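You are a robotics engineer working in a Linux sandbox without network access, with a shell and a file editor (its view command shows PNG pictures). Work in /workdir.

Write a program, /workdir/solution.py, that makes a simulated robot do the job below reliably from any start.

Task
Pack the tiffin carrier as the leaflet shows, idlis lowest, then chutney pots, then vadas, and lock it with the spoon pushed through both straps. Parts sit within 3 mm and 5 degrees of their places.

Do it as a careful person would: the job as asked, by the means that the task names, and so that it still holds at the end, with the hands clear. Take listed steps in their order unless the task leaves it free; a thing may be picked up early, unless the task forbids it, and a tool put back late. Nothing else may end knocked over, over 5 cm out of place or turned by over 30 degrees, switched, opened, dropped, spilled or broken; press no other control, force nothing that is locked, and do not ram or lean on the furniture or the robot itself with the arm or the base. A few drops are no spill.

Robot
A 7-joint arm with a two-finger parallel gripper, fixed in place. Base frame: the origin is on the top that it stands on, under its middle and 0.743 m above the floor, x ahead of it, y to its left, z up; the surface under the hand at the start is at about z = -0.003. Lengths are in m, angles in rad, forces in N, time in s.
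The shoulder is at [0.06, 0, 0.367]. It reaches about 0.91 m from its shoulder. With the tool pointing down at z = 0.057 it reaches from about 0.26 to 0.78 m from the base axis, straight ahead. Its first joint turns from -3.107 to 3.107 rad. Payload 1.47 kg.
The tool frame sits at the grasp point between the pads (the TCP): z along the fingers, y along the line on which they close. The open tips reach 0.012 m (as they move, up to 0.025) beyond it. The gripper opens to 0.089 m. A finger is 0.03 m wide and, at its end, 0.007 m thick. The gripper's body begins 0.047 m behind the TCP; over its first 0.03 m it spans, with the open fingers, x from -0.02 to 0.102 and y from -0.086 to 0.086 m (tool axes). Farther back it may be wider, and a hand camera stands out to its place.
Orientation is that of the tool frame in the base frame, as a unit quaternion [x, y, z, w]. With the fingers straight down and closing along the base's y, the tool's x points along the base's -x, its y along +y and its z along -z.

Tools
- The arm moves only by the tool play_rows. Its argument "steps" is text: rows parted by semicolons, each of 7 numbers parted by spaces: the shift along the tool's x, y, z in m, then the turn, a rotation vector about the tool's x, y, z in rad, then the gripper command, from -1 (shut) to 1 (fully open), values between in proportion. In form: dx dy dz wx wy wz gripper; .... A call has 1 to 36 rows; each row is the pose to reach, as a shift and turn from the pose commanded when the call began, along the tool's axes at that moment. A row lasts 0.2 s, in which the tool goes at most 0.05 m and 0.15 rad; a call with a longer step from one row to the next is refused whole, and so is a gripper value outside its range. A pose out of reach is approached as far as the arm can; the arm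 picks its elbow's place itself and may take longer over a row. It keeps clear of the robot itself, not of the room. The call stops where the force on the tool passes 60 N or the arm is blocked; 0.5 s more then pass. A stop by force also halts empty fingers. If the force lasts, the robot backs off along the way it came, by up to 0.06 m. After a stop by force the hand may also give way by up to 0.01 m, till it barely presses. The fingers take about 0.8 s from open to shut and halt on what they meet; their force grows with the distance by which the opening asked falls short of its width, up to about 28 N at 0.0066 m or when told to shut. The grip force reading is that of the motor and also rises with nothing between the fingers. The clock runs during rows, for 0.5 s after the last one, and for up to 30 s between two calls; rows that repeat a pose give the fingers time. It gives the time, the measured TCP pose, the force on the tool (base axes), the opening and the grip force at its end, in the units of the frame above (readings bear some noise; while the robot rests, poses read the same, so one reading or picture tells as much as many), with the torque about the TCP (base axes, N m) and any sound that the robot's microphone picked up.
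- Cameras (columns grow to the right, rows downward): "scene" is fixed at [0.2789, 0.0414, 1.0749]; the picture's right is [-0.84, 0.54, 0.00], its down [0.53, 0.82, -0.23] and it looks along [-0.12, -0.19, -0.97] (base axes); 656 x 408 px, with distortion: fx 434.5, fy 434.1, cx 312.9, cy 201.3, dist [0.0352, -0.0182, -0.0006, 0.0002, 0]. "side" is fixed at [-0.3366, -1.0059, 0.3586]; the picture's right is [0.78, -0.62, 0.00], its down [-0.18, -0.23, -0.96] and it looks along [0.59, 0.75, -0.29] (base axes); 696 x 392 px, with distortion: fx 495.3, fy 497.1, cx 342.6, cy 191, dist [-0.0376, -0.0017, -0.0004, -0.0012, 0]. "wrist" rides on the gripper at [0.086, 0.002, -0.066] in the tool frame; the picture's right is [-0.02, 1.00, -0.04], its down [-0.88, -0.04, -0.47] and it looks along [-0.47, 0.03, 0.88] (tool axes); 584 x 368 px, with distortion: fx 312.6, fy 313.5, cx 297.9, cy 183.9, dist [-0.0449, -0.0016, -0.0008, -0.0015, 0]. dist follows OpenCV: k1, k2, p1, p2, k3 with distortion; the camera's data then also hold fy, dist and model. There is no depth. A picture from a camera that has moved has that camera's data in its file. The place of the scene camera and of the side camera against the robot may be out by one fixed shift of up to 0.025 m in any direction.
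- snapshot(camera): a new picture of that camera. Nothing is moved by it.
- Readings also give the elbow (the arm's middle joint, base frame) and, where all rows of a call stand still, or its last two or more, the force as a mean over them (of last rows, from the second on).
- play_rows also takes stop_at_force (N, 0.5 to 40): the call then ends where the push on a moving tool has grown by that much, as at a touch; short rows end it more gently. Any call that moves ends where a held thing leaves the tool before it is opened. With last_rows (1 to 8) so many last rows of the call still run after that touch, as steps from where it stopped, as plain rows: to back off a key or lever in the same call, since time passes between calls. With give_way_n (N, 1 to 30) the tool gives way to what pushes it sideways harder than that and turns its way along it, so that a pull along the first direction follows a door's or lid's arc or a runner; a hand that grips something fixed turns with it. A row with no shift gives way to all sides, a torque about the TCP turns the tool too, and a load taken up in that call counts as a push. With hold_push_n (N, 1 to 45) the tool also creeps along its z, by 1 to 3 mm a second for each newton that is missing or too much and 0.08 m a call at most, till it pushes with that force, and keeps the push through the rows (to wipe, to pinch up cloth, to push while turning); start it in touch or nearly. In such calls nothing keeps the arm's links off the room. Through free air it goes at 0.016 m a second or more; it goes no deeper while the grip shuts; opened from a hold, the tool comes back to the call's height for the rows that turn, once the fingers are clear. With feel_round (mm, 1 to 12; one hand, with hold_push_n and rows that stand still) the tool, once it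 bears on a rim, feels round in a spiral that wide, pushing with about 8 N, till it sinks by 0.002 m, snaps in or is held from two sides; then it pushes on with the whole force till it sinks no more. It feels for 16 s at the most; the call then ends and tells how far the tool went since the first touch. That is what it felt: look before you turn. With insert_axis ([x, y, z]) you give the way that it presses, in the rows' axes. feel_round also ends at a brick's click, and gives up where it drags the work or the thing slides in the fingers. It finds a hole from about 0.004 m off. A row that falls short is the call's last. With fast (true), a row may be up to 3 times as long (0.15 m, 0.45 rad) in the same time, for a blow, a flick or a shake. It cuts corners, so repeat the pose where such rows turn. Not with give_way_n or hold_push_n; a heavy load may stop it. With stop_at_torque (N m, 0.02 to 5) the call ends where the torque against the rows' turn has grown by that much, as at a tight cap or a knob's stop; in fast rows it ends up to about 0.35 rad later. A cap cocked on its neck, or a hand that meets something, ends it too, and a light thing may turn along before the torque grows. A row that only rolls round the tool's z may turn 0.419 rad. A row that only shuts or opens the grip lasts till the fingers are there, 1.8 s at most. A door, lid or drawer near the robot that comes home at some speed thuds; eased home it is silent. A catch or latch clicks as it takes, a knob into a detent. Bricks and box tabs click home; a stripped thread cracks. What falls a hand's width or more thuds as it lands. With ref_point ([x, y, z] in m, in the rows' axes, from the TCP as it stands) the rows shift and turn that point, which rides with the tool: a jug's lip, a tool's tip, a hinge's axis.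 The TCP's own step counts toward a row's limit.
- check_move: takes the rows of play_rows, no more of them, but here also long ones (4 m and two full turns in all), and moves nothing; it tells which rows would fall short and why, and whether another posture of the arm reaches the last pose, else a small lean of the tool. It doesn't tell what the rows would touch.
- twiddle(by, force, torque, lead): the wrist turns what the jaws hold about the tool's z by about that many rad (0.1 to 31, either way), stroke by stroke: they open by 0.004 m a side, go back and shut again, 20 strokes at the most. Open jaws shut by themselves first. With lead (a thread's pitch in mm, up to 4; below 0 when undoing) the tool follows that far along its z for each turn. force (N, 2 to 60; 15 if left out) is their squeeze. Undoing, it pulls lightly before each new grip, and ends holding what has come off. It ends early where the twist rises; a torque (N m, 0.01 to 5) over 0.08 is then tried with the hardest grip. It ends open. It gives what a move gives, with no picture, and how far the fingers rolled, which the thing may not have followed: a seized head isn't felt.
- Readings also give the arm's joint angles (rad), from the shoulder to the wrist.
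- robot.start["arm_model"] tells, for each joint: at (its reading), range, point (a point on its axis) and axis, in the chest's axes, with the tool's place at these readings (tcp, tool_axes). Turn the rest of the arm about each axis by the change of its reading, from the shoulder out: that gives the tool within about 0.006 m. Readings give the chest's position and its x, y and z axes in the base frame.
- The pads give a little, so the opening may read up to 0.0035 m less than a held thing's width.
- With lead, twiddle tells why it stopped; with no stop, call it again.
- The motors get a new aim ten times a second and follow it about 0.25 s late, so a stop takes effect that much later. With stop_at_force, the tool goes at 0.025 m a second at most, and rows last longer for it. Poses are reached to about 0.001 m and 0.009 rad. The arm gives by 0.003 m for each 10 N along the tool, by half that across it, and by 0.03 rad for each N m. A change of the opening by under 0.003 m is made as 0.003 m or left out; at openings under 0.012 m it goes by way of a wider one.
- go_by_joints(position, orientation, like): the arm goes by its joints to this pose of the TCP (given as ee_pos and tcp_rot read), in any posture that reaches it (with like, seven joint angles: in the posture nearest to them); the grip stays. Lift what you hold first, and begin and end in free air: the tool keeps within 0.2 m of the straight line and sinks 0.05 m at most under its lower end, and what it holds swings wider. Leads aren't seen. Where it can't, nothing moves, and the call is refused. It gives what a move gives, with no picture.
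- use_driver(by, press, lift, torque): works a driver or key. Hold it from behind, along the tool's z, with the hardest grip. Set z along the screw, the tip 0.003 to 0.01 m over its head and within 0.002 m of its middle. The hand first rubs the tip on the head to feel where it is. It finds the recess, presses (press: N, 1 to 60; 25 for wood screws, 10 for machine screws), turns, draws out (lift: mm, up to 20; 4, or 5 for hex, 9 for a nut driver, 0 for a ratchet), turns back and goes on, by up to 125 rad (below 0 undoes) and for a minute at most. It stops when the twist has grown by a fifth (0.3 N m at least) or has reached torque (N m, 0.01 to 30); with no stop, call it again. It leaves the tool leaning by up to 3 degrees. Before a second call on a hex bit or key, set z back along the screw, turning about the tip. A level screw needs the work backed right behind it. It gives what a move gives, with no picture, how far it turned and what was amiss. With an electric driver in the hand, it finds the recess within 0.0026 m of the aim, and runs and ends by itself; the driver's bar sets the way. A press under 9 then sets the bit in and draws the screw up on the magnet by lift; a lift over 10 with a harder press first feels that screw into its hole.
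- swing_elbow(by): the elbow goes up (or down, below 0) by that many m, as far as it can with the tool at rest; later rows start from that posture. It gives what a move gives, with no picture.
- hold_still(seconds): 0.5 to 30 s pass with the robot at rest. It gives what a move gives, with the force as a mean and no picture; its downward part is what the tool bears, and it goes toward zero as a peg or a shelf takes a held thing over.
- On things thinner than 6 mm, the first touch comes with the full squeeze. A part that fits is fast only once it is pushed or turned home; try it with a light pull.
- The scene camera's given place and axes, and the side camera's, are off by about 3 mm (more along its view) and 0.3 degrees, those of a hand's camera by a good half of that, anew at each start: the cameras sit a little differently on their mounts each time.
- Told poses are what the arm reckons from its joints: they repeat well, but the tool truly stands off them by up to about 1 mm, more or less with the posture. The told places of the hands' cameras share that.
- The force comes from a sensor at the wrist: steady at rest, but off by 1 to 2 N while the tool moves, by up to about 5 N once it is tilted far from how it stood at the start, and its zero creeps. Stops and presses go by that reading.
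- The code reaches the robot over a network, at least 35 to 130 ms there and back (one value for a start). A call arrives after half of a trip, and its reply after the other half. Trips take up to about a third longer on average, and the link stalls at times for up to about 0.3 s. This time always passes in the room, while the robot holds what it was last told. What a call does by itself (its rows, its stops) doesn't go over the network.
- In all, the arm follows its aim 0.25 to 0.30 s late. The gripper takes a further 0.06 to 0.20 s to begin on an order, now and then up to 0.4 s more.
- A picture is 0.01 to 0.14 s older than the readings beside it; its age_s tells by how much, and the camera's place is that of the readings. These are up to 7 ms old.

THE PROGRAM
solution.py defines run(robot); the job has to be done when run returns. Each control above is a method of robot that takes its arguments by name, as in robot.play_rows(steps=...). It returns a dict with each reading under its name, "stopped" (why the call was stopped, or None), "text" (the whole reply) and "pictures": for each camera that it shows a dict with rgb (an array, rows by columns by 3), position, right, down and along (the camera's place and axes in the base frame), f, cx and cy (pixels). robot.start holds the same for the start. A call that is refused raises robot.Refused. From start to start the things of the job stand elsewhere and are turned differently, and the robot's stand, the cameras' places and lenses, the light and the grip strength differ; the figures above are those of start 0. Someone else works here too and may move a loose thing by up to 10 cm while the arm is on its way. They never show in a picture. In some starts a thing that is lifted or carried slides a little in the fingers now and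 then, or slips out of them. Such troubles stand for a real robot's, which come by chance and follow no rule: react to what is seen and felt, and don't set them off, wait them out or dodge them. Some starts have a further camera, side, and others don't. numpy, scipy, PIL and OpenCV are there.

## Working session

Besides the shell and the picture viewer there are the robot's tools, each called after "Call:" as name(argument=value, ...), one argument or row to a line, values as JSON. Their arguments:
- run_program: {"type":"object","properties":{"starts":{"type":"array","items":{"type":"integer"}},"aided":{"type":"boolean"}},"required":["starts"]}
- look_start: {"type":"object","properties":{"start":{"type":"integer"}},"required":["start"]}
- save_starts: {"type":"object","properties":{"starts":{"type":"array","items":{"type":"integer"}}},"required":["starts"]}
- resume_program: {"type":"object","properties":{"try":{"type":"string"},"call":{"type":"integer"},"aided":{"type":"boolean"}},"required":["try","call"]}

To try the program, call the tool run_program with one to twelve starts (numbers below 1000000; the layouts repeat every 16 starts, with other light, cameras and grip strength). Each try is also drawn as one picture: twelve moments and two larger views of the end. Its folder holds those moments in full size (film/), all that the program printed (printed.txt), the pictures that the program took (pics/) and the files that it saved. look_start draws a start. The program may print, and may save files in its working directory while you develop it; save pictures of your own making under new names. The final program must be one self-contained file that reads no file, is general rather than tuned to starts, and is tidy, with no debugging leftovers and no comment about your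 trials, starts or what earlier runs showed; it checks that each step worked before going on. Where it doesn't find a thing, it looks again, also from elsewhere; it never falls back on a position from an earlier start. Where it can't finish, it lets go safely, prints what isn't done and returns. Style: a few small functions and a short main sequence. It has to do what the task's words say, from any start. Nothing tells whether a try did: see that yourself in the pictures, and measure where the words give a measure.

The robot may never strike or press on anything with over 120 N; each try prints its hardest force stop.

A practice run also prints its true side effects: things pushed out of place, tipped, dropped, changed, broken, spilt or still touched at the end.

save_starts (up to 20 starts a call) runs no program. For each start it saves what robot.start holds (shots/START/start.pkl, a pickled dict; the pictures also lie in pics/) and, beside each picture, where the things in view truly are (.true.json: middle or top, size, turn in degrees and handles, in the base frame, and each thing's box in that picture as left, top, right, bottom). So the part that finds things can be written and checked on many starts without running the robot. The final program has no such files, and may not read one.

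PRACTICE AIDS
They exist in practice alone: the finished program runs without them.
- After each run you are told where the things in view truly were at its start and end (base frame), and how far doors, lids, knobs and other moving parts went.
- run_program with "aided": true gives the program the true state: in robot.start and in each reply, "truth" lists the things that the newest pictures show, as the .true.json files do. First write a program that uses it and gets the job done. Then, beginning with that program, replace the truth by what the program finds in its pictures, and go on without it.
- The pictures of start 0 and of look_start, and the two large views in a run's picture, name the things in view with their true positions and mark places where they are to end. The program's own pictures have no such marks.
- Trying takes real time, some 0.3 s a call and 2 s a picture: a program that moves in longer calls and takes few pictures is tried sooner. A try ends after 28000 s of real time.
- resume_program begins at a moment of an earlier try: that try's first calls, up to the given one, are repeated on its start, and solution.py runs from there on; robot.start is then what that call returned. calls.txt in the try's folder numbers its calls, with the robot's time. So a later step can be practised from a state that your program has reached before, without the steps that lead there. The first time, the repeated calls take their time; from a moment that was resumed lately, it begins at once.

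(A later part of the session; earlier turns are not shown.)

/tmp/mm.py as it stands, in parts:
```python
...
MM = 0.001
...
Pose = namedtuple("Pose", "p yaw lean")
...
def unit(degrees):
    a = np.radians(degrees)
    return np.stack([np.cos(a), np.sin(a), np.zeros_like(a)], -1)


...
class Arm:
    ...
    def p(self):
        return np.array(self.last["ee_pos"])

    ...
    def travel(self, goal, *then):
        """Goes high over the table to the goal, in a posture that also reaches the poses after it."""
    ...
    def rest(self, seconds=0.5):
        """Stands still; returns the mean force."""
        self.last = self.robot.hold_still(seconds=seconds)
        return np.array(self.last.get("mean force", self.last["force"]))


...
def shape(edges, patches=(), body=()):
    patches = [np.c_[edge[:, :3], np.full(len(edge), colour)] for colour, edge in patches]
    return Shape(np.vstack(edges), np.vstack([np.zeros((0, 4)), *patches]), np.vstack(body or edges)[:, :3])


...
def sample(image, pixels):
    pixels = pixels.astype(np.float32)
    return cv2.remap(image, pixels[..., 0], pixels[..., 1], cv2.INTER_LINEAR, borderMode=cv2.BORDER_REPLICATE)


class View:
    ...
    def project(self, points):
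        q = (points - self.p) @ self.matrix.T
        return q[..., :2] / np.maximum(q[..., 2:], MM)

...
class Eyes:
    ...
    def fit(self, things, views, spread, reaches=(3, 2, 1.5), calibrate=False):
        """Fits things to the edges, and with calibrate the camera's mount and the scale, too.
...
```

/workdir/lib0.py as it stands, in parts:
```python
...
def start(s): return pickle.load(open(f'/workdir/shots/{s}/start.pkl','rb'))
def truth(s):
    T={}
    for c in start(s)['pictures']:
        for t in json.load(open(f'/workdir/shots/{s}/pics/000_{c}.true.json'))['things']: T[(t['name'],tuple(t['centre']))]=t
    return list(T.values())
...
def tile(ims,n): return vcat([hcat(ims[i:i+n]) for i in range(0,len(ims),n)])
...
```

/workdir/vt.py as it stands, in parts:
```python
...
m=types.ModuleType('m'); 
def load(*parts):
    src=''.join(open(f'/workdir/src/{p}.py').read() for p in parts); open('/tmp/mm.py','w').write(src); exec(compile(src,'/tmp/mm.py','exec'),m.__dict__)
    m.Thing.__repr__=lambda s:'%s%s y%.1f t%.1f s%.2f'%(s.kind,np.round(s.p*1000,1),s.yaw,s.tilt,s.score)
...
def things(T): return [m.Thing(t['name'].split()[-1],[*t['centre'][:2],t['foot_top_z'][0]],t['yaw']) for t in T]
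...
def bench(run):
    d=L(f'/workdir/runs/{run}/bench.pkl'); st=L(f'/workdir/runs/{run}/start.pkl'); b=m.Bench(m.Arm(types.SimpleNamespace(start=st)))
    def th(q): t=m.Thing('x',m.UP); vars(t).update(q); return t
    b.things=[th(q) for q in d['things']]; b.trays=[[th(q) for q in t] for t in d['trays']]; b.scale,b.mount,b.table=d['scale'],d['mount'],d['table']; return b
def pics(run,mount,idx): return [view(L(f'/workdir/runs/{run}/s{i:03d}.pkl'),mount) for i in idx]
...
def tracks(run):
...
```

View /tmp/a.png

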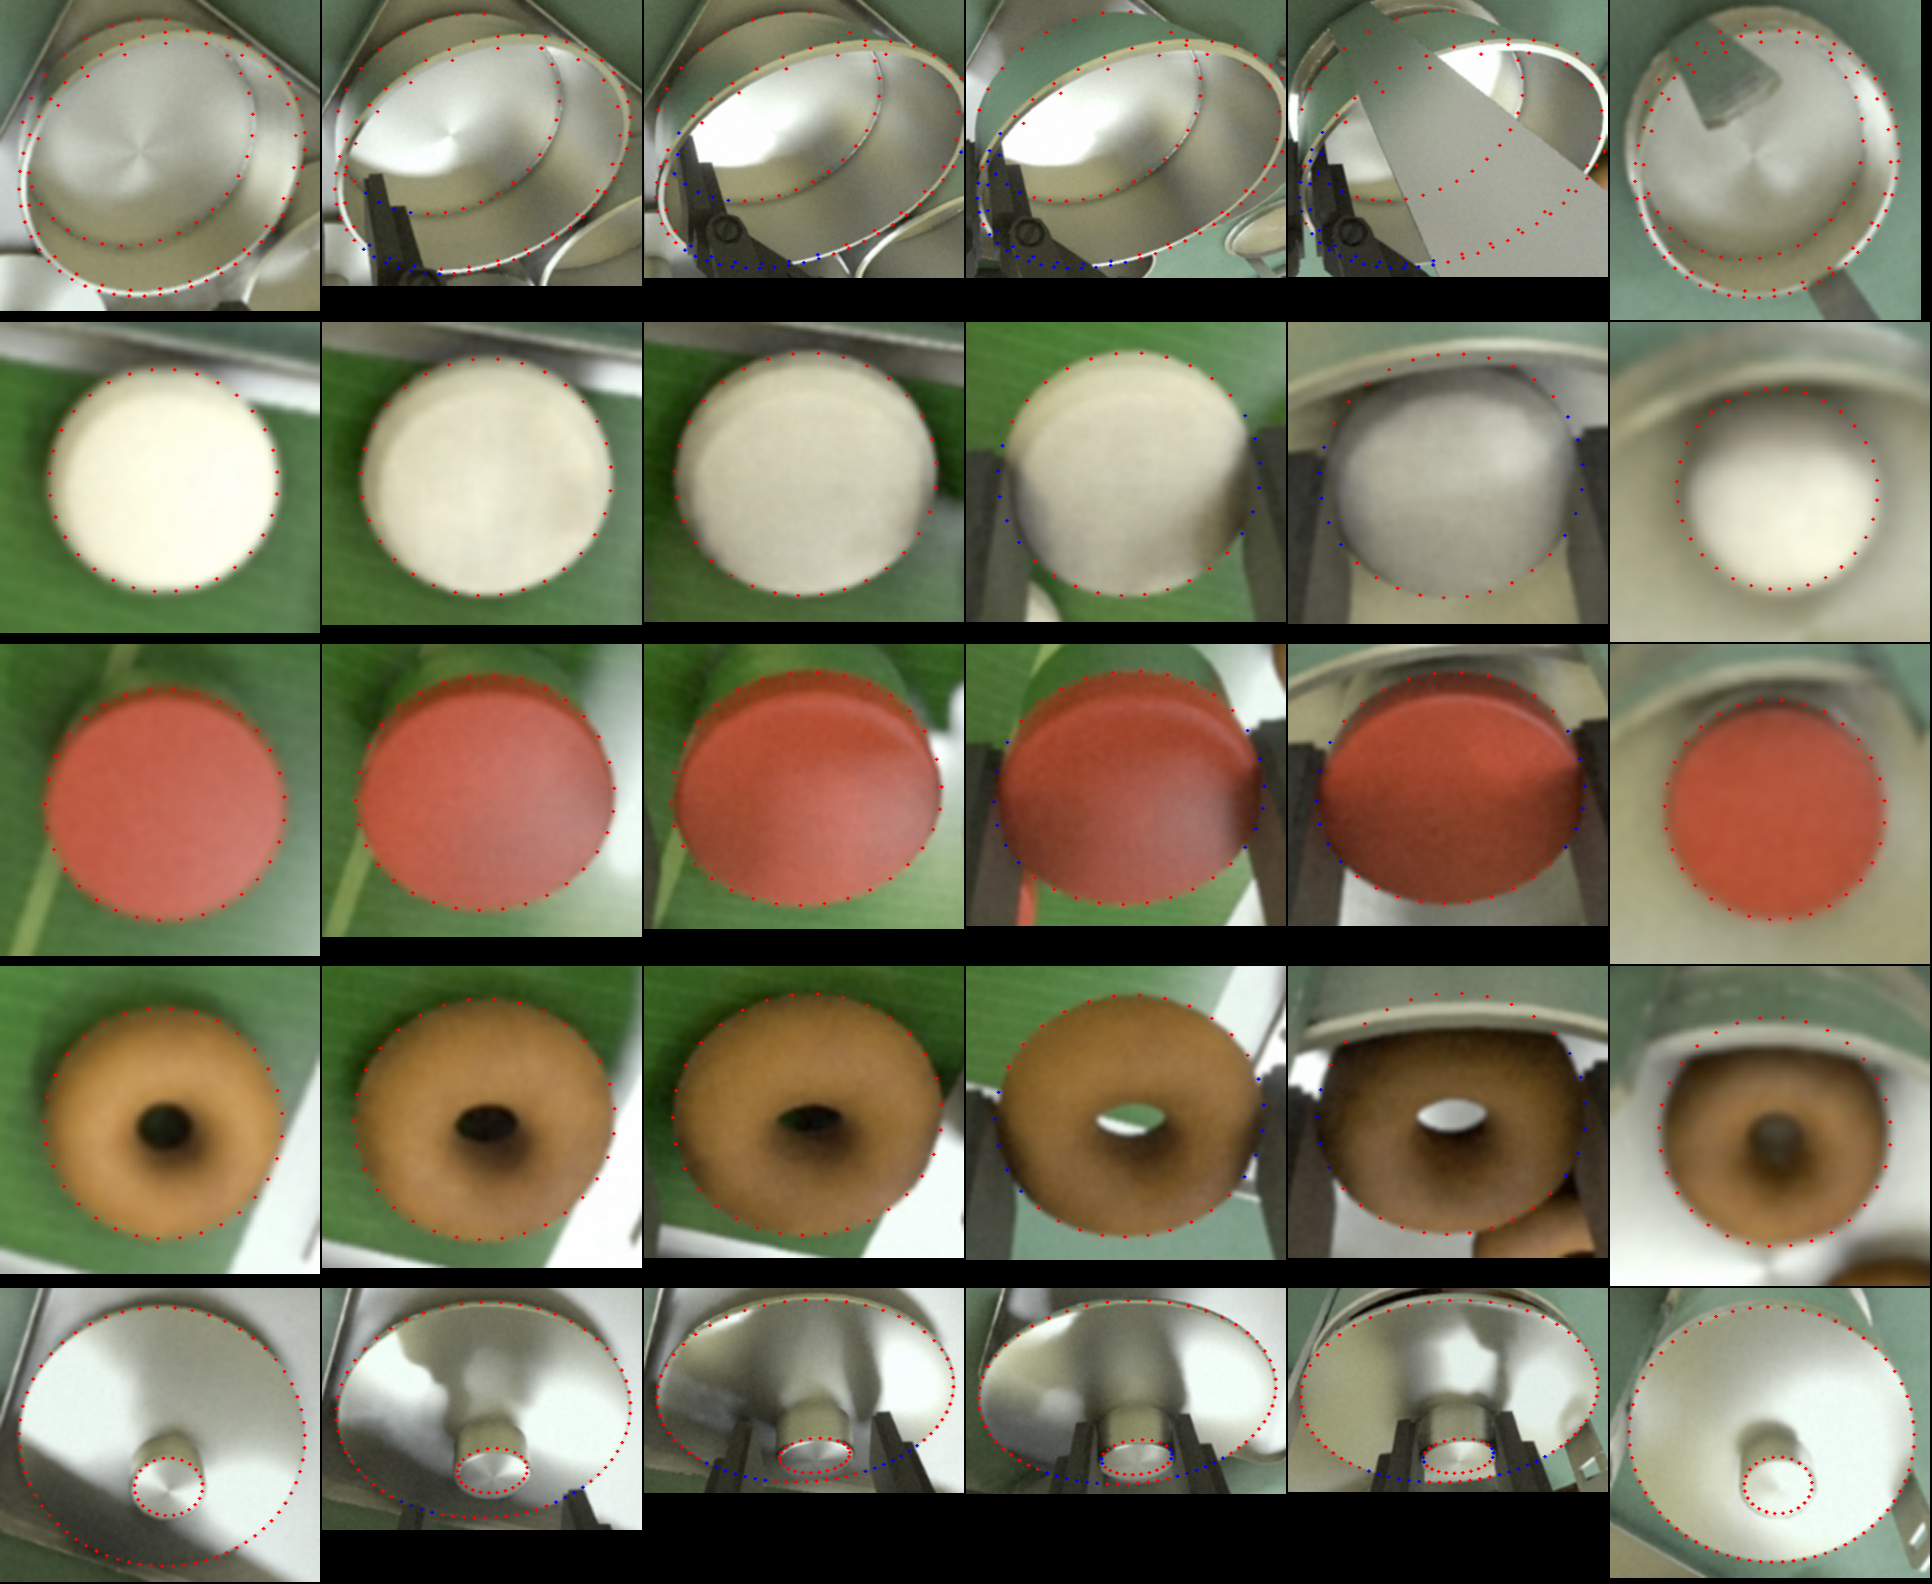

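```bash
cd /workdir; cat > t9.py <<'E'
from vt import *
# edge votes in (r,z) using fitted xy, fitted z; prints z bias
runs=sys.argv[2:]; kinds=sys.argv[1].split(','); ims=[]
WIN={'tin':[(54,66,38,50),(54,66,0,12)],'lid':[(54,66,2,14),(9,21,20,32)],'idli':[(6,26,0,22)],'pot':[(16,28,20,34)],'vada':[(6,28,0,22)],'frame':[(55,70,-2,13)]}
for kind in kinds:
    D=[];Z=[]
    for run in runs:
        b=bench(run); b.things=[]; T=tracks(run); s=[q for q in truth(int(run.split('start')[1])) if 'frame' in q['name']][0]['size'][2]/175; b.scale=s; z=[]
        for step in sorted({t[2] for t in T}):
            S=[t for t in T if t[2]==step]
            if S[0][1].kind!=kind or len(S)<3: continue
            V=pics(run,b.mount,[t[0] for t in S[:3]]); t=S[2][1]; b.fit([t],V,(3,3,0,0))
            q=min((q for q in things(V[0].c['truth']) if q.kind==kind),key=lambda q:np.linalg.norm(q.p-t.p)); z.append((t.p[2]-q.p[2])*1000); D.append((V,t,s))
        print(kind,run,np.round(z,1))
    for r0,r1,z0,z1 in WIN[kind]:
        R,Zz=np.meshgrid(np.arange(r0,r1,.1),np.arange(z1,z0,-.1)); acc=np.zeros((2,)+R.shape)
        for V,t,s in D:
            for v in V:
                g=np.hypot(*[np.linalg.norm(cv2.Scharr(v.tone,cv2.CV_32F,i,1-i),axis=2) for i in(0,1)]); g=(g/np.hypot(cv2.dilate(g,np.ones((5,5))),3*np.median(g)))**3*v.clear
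                for a in range(0,360,6):
                    o=m.unit(a); f=(v.p-t.p-o*r1*.9*s)@o/(v.p[2]-t.p[2])
                    acc[int(f>0)]+=m.sample(g,v.project(t.p+s*(R[...,None]*o+Zz[...,None]*m.UP)))
        for A in acc:
            im=cv2.applyColorMap((255*(A-A.min())/np.ptp(A)).astype(np.uint8),cv2.COLORMAP_TURBO); f=300/im.shape[0]; im=cv2.resize(im,None,fx=f,fy=f)
            for r in range(r0+r0%2,r1,2): cv2.putText(im,str(r),(int((r-r0)*10*f)-6,296),0,.35,(255,255,255),1); [cv2.circle(im,(int((r-r0)*10*f),int((z1-z)*10*f)),1,(255,255,255),-1) for z in range(z0,z1,2)]
            for z in range(z0+2,z1,2): cv2.putText(im,str(z),(0,int((z1-z)*10*f)+4),0,.35,(255,255,255),1)
            ims.append(im)
cv2.imwrite('/tmp/a.png',tile(ims,6))
E
python3 t9.py tin,lid,idli,pot,vada 017_start0 017_start3 017_start4
```

```text
tin 017_start0 [2.  1.7]
tin 017_start3 [0.  2.1]
tin 017_start4 [2.8 2.2 2. ]
lid 017_start0 []
lid 017_start3 []
lid 017_start4 [1.6]
idli 017_start0 [3.  3.4 3.2 3.4]
idli 017_start3 [2.6 2.9 2.2 3.1]
idli 017_start4 [3.4 3.6 3.8 2.7]
pot 017_start0 []
pot 017_start3 [2.  1.5]
pot 017_start4 [2.1 1.6 1.3]
vada 017_start0 []
vada 017_start3 []
vada 017_start4 [1.5 1.3 1.5]
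```

View /tmp/a.png

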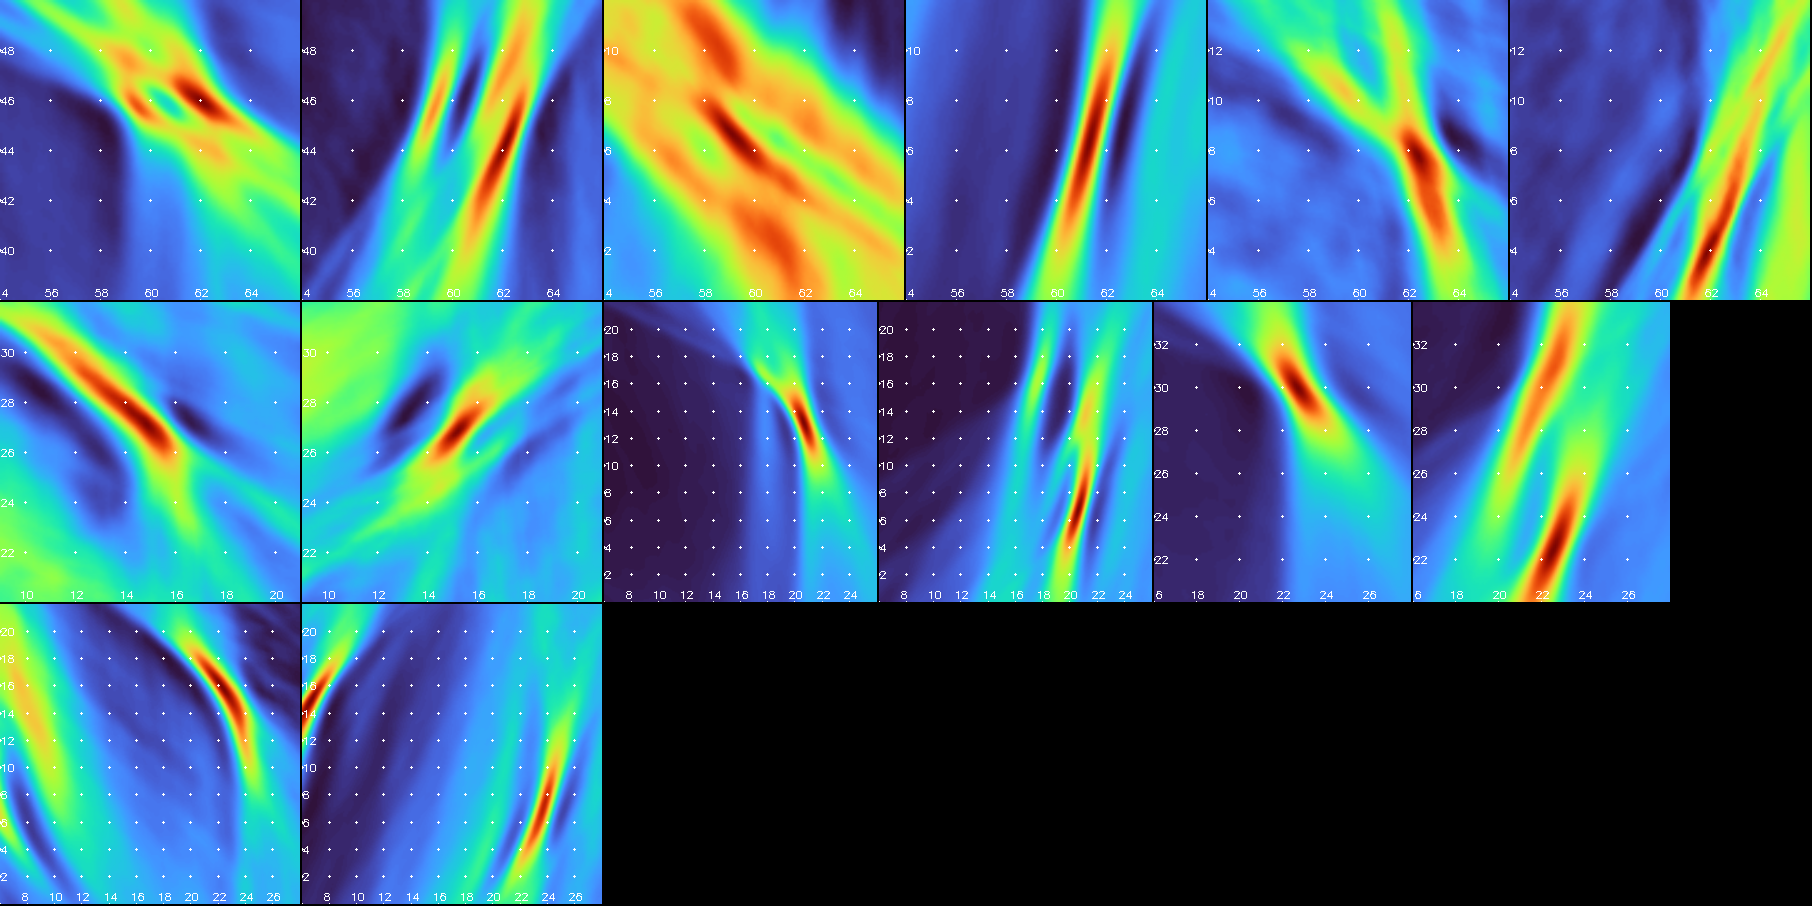

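```bash
cd /workdir; W=150 ./lg 017_start4 86 121 | grep -v "track\|snap" | sed -E 's/ M \[[^]]*\]//; s/ q \[[^]]*\]?//'; for r in 0 3 4; do awk '/^PLAN/{k=$2; sub(/\[.*/,"",k); n=0; s=""} /hold/{for(i=1;i<=NF;i++) if($i ~ /^g[0-9]/) s=s" "$i} /^RESULT/{if(k=="idli"||k=="vada")print k,s}' runs/017_start$r/log.txt | cut -d' ' -f1,6-; done
```

```text
 #86 play 1 t136 [ 459.2 -576.6 58.3] y109.9 l11.9 r0.1 F [0.4, -0.1, 0.3] g56.0/0.0 
 #87 play 10 stop_at=5 t139 [ 459.9 -576.3 28.9] y109.9 l11.9 r0.1 F [0.3, -0.1, 0.2] g56.0/0.0 
 #88 hold t140 [ 459.9 -576.2 28.9] y109.9 l11.9 r0.1 F [0.4, -0.07, 0.29] g56.0/0.0 
 #90 play 1 t141 [ 459.8 -576.1 28.9] y109.9 l12.4 r0.0 F [0.48, -0.16, 0.35] g40.8/0.0 
 #91 hold t142 [ 459.8 -576.1 28.8] y109.9 l12.4 r0.0 F [0.55, -0.14, 0.37] g40.8/0.1 
 #92 play 1 t144 [ 460.8 -575.6 29.1] y109.9 l12.4 r0.0 F [0.52, -0.1, 0.35] g44.8/0.1 
 #93 play 1 t145 [ 460.7 -575.6 29.1] y109.9 l12.4 r0.0 F [0.5, -0.08, 0.35] g38.7/0.0 
 #94 hold t146 [ 460.8 -575.6 29.1] y109.9 l12.4 r0.0 F [0.48, -0.07, 0.35] g38.7/0.0 
 #95 play 1 t147 [ 460.7 -575.6 29. ] y109.9 l12.4 r0.0 F [0.48, -0.06, 0.35] g42.9/0.0 
 #96 play 1 t148 [ 460.7 -575.6 29. ] y109.9 l12.4 r0.0 F [0.49, -0.1, 0.37] g38.4/0.8 
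 #97 hold t149 [ 460.7 -575.6 29. ] y109.9 l12.4 r0.0 F [0.53, -0.09, 0.44] g38.4/1.2 
 #98 play 1 t151 [ 460.7 -575.6 28.9] y109.9 l12.4 r0.0 F [0.49, -0.07, 0.38] g41.9/0.0 
 #99 play 1 t152 [ 460.6 -575.6 28.9] y109.9 l12.4 r0.0 F [0.48, -0.07, 0.36] g37.6/10.4 
 #100 hold t153 [ 460.6 -575.6 28.8] y109.9 l12.4 r0.0 F [0.49, -0.07, 0.35] g46.4/0.1 
 #101 play 1 t154 [ 460.6 -575.6 28.7] y109.9 l12.4 r0.0 F [0.48, -0.06, 0.37] g40.8/0.1 
 #102 play 1 t155 [ 460.5 -575.6 28.6] y109.9 l12.4 r0.0 F [0.49, -0.07, 0.35] g37.6/7.5 
 #103 hold t157 [ 460.5 -575.6 28.6] y109.9 l12.4 r0.0 F [0.49, -0.07, 0.37] g37.6/8.6 
 #104 play 6 t158 [ 459.2 -576.8 78.1] y110.4 l11.9 r0.1 F [0.3, -0.2, -0.2] g37.6/7.8 
 #105 hold t160 [ 459.6 -576.6 78.3] y110.4 l11.9 r0.1 F [0.46, -0.08, 0.16] g37.6/8.2 
 #107 play 11 t163 [ 458.7 -577.6 330.1] y110.4 l11.9 r0.1 F [0.5, 0.1, -0.1] g37.6/7.3 
 #108 go_b t165 [ 361.8 -250.8 329.8] y76.6 l12.2 r-0.2 F [-0.1, 0.3, 0.2] g37.6/7.5 
 #109 check_move every row is in reach
 #110 play 5 t167 [ 361.2 -251.1 226.2] y76.7 l11.9 r0.1 F [0.3, 0.1, 0.1] g37.6/7.7 
 #111 hold t168 [ 361.1 -250.8 226.4] y76.7 l11.9 r0.0 F [0.23, 0.11, -0.03] g37.6/7.4 
 #113 play 1 t169 [ 362. -252.8 226.2] y76.7 l11.9 r0.0 F [0.2, 0.1, 0.1] g37.6/7.7 
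 #114 play 19 stop_at=5 t177 [ 361.3 -251.7 45. ] y76.7 l12.0 r-0.0 F [0.4, 0.1, 0.1] g37.6/7.9
 #115 hold t178 [ 361. -251.2 44.4] y76.7 l12.0 r-0.0 F [0.17, 0.06, -0.01] g37.6/7.9 
 #117 play 1 t179 [ 361.2 -252.3 44.3] y76.7 l12.0 r-0.0 F [0.1, 0.1, 0.1] g37.6/8.1 
 #118 play 6 stop_at=4 t181 [ 362.5 -252.3 34. ] y76.7 l12.0 r-0.0 F [0.1, -0.1, 0.4] g37.6/7.3
 #119 play 1 t182 [ 362.4 -252.3 34. ] y76.7 l12.0 r-0.0 F [0.22, -0.07, 0.27] g42.9/0.1 
 #120 hold t183 [ 362.5 -252.3 34. ] y76.7 l12.0 r-0.0 F [0.23, -0.1, 0.22] g42.9/0.0 
 #121 play 4 t185 [ 362.1 -252.1 64. ] y76.6 l12.0 r0.1 F [0.3, 0.1, 0.1] g42.9/0.1 
idli g44.1/0.0 g43.2/0.5 g42.9/3.5 g42.9/3.2 g42.9/3.6 g42.9/3.4 g47.6/0.0 g88.7/0.1
idli g44.1/0.2 g42.9/0.1 g42.3/3.3 g42.3/3.3 g42.3/3.1 g42.3/3.1 g47.3/0.0 g88.7/0.1
idli g44.1/0.0 g42.9/0.1 g42.0/2.6 g42.0/2.9 g42.0/2.5 g42.0/2.5 g46.7/0.0 g88.4/0.1
idli g43.5/0.1 g43.2/1.6 g42.9/9.6 g43.2/3.8 g43.2/4.1 g43.2/3.7 g43.2/3.6 g47.6/0.0 g88.7/0.0
idli g44.8/0.6 g44.4/2.0 g44.4/4.3 g44.4/4.3 g44.4/3.6 g44.4/3.8 g48.6/0.1 g88.9/0.2
idli g44.1/0.0 g43.7/0.9 g43.0/3.4 g43.0/3.7 g43.0/4.1 g43.0/3.1 g47.6/0.0 g88.9/0.1
idli g44.1/0.1 g43.0/0.2 g42.7/3.2 g42.7/2.8 g42.7/2.4 g42.7/2.9 g47.6/0.0 g88.9/0.1
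idli g44.8/0.1 g43.0/1.1 g43.0/2.2 g42.7/3.7 g42.7/4.5 g42.7/4.8 g42.7/4.3 g47.6/0.0 g88.6/0.1
idli g40.8/0.1 g38.7/0.0 g38.4/1.2 g46.4/0.1 g37.6/8.6 g37.6/8.2 g37.6/7.4 g37.6/7.9 g42.9/0.0 g88.8/0.1
idli g40.8/0.1 g39.7/1.2 g38.7/1.2 g38.7/5.9 g38.7/6.2 g38.4/6.3 g38.4/6.1 g43.2/0.0 g88.8/0.0
idli g40.8/0.1 g38.7/0.1 g38.7/1.0 g38.4/4.0 g38.4/3.6 g38.4/4.3 g38.4/4.0 g43.5/0.0 g88.8/0.1
idli g40.8/0.1 g39.2/0.5 g39.2/2.6 g39.2/2.5 g39.2/2.9 g39.2/2.8 g43.5/0.0 g88.8/0.0
vada g46.1/1.8 g45.6/3.0 g45.6/2.9 g45.6/3.3 g45.6/2.9 g45.6/3.1 g50.4/0.1 g88.3/0.0
vada g46.7/4.0 g46.7/3.8 g46.7/4.3 g46.7/3.9 g51.5/0.1 g88.8/0.0
vada g46.4/4.5 g46.4/4.5 g46.4/4.5 g46.4/4.2 g51.2/0.1 g88.8/0.0
```

```bash
cd /workdir; sed -n 112,114p runs/017_start4/calls.txt | cut -c1-250; grep -n "commanded" -m3 runs/017_start4/log.txt | cut -c150-400; python3 - <<'E'
import pickle
print(pickle.load(open('/workdir/runs/017_start4/start.pkl','rb')).keys())
E
```

```text
112 168.0 s snapshot
113 168.9 s play_rows
114 176.8 s play_rows
 0.   0.1 -0.7] stopped in row 15: the force on the tool changed by as much as was asked; the commanded pose now lies on the row's line, as far along as the tool got
.8  0.1  1.9] stopped in row 6: the force on the tool changed by as much as was asked; the commanded pose now lies on the row's line, as far along as the tool got
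.3 -0.7  0.7 -1.9] stopped in row 6: the force on the tool changed by as much as was asked; the commanded pose now lies on the row's line, as far along as the tool got
dict_keys(['stopped', 'text', 'time_s', 'ee_pos', 'tcp_rot', 'force', 'moment', 'finger_gap', 'finger_force', 'joint angles', 'elbow', 'chest position', 'chest axes', 'truth', 'pictures', 'arm_model'])
```

```bash
cd /workdir; cat > src/exp.py <<'E'

def run(robot):
    a = Arm(robot); a.travel(Pose(np.array([.36, -.23, .26]), 150, 0)); a.rest(); rng = np.random.default_rng(0)
    cmd, R = a.p, a.axes; D = []
    for k in range(70):
        d = rng.normal(size=3) * [1.5, 1.5, 0] * MM if k % 3 == 1 else np.array([0, 0, -.012]) if k % 3 == 2 else np.array([0, 0, .012])
        n = 1 if k % 3 == 1 else 6
        a.last = robot.play_rows(steps=';'.join('%.5f %.5f %.5f 0 0 0 1' % tuple(d @ R * (i + 1) / n) for i in range(n))); cmd = cmd + d; p0 = a.p
        a.rest(); p1 = a.p; a.rest(1); D.append(np.r_[d, p0 - cmd, p1 - cmd, a.p - cmd, Rotation.from_matrix(a.axes @ R.T).as_rotvec()] * 1000)
    np.save('D.npy', D)
E
./mk exp.py dbg.py
```

```text
(no output)
```

Call:
resume_program(
  try="017_start4",
  call=12,
)

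```text
start 4: the program ran to its end; ended at 319 s after 214 calls; force stops 0; side effects: none; picture: runs/018_start4/film.png
truly, at the start (base frame, m): tiffin frame middle [0.365, -0.23, 0.079], turned 37.0 degrees; tiffin tin middle [0.359, 0.023, 0.019], turned 73.0 degrees; tiffin tin middle [0.222, 0.004, 0.019], turned 7.0 degrees; tiffin tin middle [0.341, 0.155, 0.019], turned -83.0 degrees; tiffin lid middle [0.204, 0.136, 0.01], turned 125.0 degrees; idli middle [0.463, -0.586, 0.006], turned -28.0 degrees; idli middle [0.379, -0.392, 0.006], turned -90.0 degrees; idli middle [0.477, -0.504, 0.006], turned -144.0 degrees; idli middle [0.329, -0.471, 0.006], turned 117.0 degrees; chutney pot middle [0.39, -0.563, 0.011], turned 156.0 degrees; chutney pot middle [0.466, -0.43, 0.011], turned -61.0 degrees; chutney pot middle [0.399, -0.472, 0.011], turned -91.0 degrees; vada middle [0.431, -0.373, 0.006], turned -12.0 degrees; vada middle [0.329, -0.588, 0.006], turned -151.0 degrees; vada middle [0.321, -0.412, 0.006], turned -30.0 degrees; tiffin handle middle [0.272, -0.5, 0.02], turned -83.0 degrees
truly, at the end (base frame, m): tiffin frame middle [0.365, -0.23, 0.079], turned 37.0 degrees; tiffin tin middle [0.359, 0.023, 0.019], turned 73.0 degrees; tiffin tin middle [0.222, 0.004, 0.019], turned 7.0 degrees; tiffin tin middle [0.341, 0.155, 0.019], turned -83.0 degrees; tiffin lid middle [0.204, 0.136, 0.01], turned 125.0 degrees; idli middle [0.463, -0.586, 0.006], turned -28.0 degrees; idli middle [0.379, -0.392, 0.006], turned -90.0 degrees; idli middle [0.477, -0.504, 0.006], turned -144.0 degrees; idli middle [0.329, -0.471, 0.006], turned 117.0 degrees; chutney pot middle [0.39, -0.563, 0.011], turned 156.0 degrees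; chutney pot middle [0.466, -0.43, 0.011], turned -61.0 degrees; chutney pot middle [0.399, -0.472, 0.011], turned -91.0 degrees; vada middle [0.431, -0.373, 0.006], turned -12.0 degrees; vada middle [0.329, -0.588, 0.006], turned -151.0 degrees; vada middle [0.321, -0.412, 0.006], turned -30.0 degrees; tiffin handle middle [0.272, -0.5, 0.02], turned -83.0 degrees
```

```bash
cd /workdir; python3 -c "
import numpy as np,glob
np.set_printoptions(precision=1,suppress=True,linewidth=170)
D=np.load(sorted(glob.glob('runs/018*/D.npy'))[-1]); print(D[:24]); print(D.std(0))"
```

```text
[[  0.    0.   12.    0.1   0.   -0.3   0.1   0.   -0.2   0.1   0.   -0.2   0.    0.    0. ]
 [  0.2  -0.2   0.   -0.1   0.2  -0.2  -0.1   0.2  -0.2  -0.1   0.2  -0.2   0.    0.    0. ]
 [  0.    0.  -12.   -0.3  -0.    0.   -0.2  -0.1   0.2  -0.2  -0.1   0.2   0.    0.    0. ]
 [  0.    0.   12.    0.1  -0.3   0.    0.   -0.2  -0.3   0.1  -0.2  -0.3   0.    0.    0. ]
 [  0.2  -0.8   0.   -0.    0.6  -0.3  -0.    0.6  -0.3  -0.    0.6  -0.3   0.    0.    0. ]
 [  0.    0.  -12.    0.2   0.    0.2   0.3  -0.1   0.4   0.3  -0.1   0.4   0.    0.    0. ]
 [  0.    0.   12.    0.4   0.    0.1   0.3   0.   -0.3   0.3   0.   -0.3   0.    0.    0. ]
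 [  2.    1.4  -0.   -0.    0.3  -0.4  -0.    0.3  -0.4  -0.1   0.3  -0.4   0.    0.    0. ]
 [  0.    0.  -12.   -0.2   0.5  -0.3  -0.    0.4   0.   -0.1   0.4   0.    0.    0.    0. ]
 [  0.    0.   12.   -0.   -0.    0.7  -0.1  -0.    0.4  -0.1  -0.    0.5   0.    0.    0. ]
 [ -1.9  -0.9   0.   -0.   -0.2   0.5   0.1  -0.1   0.4   0.1  -0.1   0.4   0.    0.    0. ]
 [  0.    0.  -12.   -0.2   0.1   0.1  -0.1   0.    0.4  -0.1   0.    0.4   0.    0.    0. ]
 [  0.    0.   12.   -0.2   0.1   0.5  -0.3   0.2   0.2  -0.3   0.1   0.2   0.    0.    0. ]
 [ -3.5  -0.3  -0.   -0.3   0.   -0.1  -0.1   0.    0.   -0.1   0.    0.    0.    0.    0. ]
 [  0.    0.  -12.   -0.    0.   -0.3  -0.    0.   -0.1  -0.    0.   -0.1   0.    0.    0. ]
 [  0.    0.   12.   -0.    0.    0.3  -0.1   0.1   0.   -0.1   0.    0.    0.    0.    0. ]
 [ -1.1  -0.8  -0.    0.3   0.5  -0.3   0.4   0.6  -0.2   0.4   0.6  -0.3   0.    0.    0. ]
 [  0.    0.  -12.   -0.4   0.1  -0.3  -0.4   0.1  -0.2  -0.4   0.1  -0.3   0.    0.    0. ]
 [  0.    0.   12.   -0.1   0.3   0.1  -0.4   0.2  -0.2  -0.4   0.2  -0.2   0.    0.    0. ]
 [  0.6   1.6  -0.    0.3   0.4  -0.3   0.2   0.3  -0.3   0.2   0.3  -0.3   0.    0.    0. ]
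 [  0.    0.  -12.   -0.    0.2  -0.1  -0.1   0.1   0.   -0.1   0.1   0.    0.    0.    0. ]
 [  0.    0.   12.   -0.4   0.3   0.1  -0.5   0.3  -0.1  -0.5   0.3   0.    0.    0.    0. ]
 [  2.   -1.    0.    0.   -0.    0.3  -0.2   0.1   0.1  -0.2   0.1   0.1   0.    0.    0. ]
 [  0.    0.  -12.   -0.5  -0.    0.4  -0.4  -0.    0.6  -0.4  -0.    0.6   0.    0.    0. ]]
[1.  0.7 9.8 0.2 0.3 0.3 0.2 0.2 0.2 0.2 0.2 0.2 0.  0.  0. ]
```

```bash
cd /workdir; grep "^PLAN\|^sides" runs/017_start0/log.txt | tail -n1;  W=420 ./lg 017_start0 280 290 | grep -v "^ *File\|~~\|\^\^" | sed -E 's/ M \[[^]]*\]//' | head -12;  grep "^PLAN\|^RESULT\|^sides" runs/017_start3/log.txt | sed -E 's/ +/ /g'; W=220 ./lg 017_start3 371 380 | grep -v "^ *File\|~~\|\^\^" | sed -E 's/ M \[[^]]*\]//' | head -12
```

```text
PLAN tin[235.9 112.2   0.9] y0.0 t0.0 s0.49 c0.0 [-0.      0.0645  0.0245  0.      0.0032] [220.      0.014 200.      0.   ]
 #280 play 6 t382 [277.1 61.2 249.7] y-140.1 l0.1 r-0.3 F [0.4, 0.2, -1.2] g4.9/26.8 q [ 2.8 1. -2.6 2.9 0.5 1.2 -0.9] 
 #281 play 4 t383 [330.2 76.1 330.3] y-140.1 l0.2 r0.4 F [-0.1, 0.2, -1.2] g4.9/26.8 q [ 2.9 0.8 -2.7 2.6 0.3 1.3 -0.7] 
 #281 REFUSED go_by_joints it found no way there; nothing moved
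 #281 REFUSED go_by_joints it found no way there; nothing moved
 #281 REFUSED go_by_joints it found no way there; nothing moved
Traceback (most recent call last):
<run_path>.Trouble: out of reach
sides {np.float64(3.2142813339676324): np.float64(32.52155658281286), np.float64(183.21428133396762): np.float64(311.34906320232096)}
PLAN tin[399.5 351.6 -1.8] y-0.0 t0.0 s0.37 c0.0 [-0. 0.0651 0.0249 0. 0.0033] [220. 0.014 200. 0. ]
RESULT tin seen [0.9 0.5 1.4] 1.7 TRUE [ 1. 1. -0.3] 1.4 tilt0
PLAN idli[ 215.4 -262.4 0.8] y-0.0 t0.0 s0.66 c3.2 [0.006 0. 0.0054 0. 0.0456] [120. 0.014 205. 0.006]
RESULT idli seen [-0.8 -1.9 0.1] 2.1 TRUE [ 0.2 -0.5 -0.8] 0.9 tilt0
PLAN idli[ 362.5 -292.3 1.4] y0.0 t0.0 s0.82 c4.1 [ 0. 0. 0.0067 12. 0.0456] [135. 0.014 325. 0. ]
RESULT idli seen [-0.8 0.3 -0.1] 0.9 TRUE [-0.5 1.2 -0.8] 1.5 tilt0
PLAN idli[412.4 -8.4 -3.5] y0.0 t0.0 s0.83 c7.3 [ 0. 0. 0.0075 20. 0.0456] [225. 0.014 60. 0. ]
RESULT idli seen [-1.1 0.5 0.2] 1.3 TRUE [-0.2 1.5 -0.8] 1.7 tilt0
PLAN idli[ 233.6 -149.6 0.7] y-0.0 t0.0 s0.73 c13.5 [0. 0. 0.0061 6. 0.0456] [ 70. 0.014 140. 0.014]
RESULT idli seen [-1.7 -0.2 -0.1] 1.8 TRUE [ 0.1 -0.6 -0.8] 1.0 tilt0
PLAN tin[342.6 217.5 -0.8] y0.0 t0.0 s0.39 c0.0 [-0. 0.0651 0.0249 0. 0.0033] [210. 0.014 200. 0. ]
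RESULT tin seen [-0.4 -0.9 1.5] 1.8 TRUE [ 0. 0. -0.5] 0.5 tilt0
PLAN pot[ 358.2 -356.7 -0.5] y-0.0 t0.0 s0.82 c0.1 [0.006 0. 0.0152 0. 0.0499] [130. 0.014 195. 0. ]
RESULT pot seen [-7.3 -2.2 -0.6] 7.6 TRUE [-5.8 -1.7 0. ] 6.0 tilt0
PLAN pot[ 313. -175.5 0.3] y-0.0 t0.0 s0.81 c4.5 [ 0.006 0. 0.0166 -14. 0.0499] [145. 0.014 150. 0. ]
```

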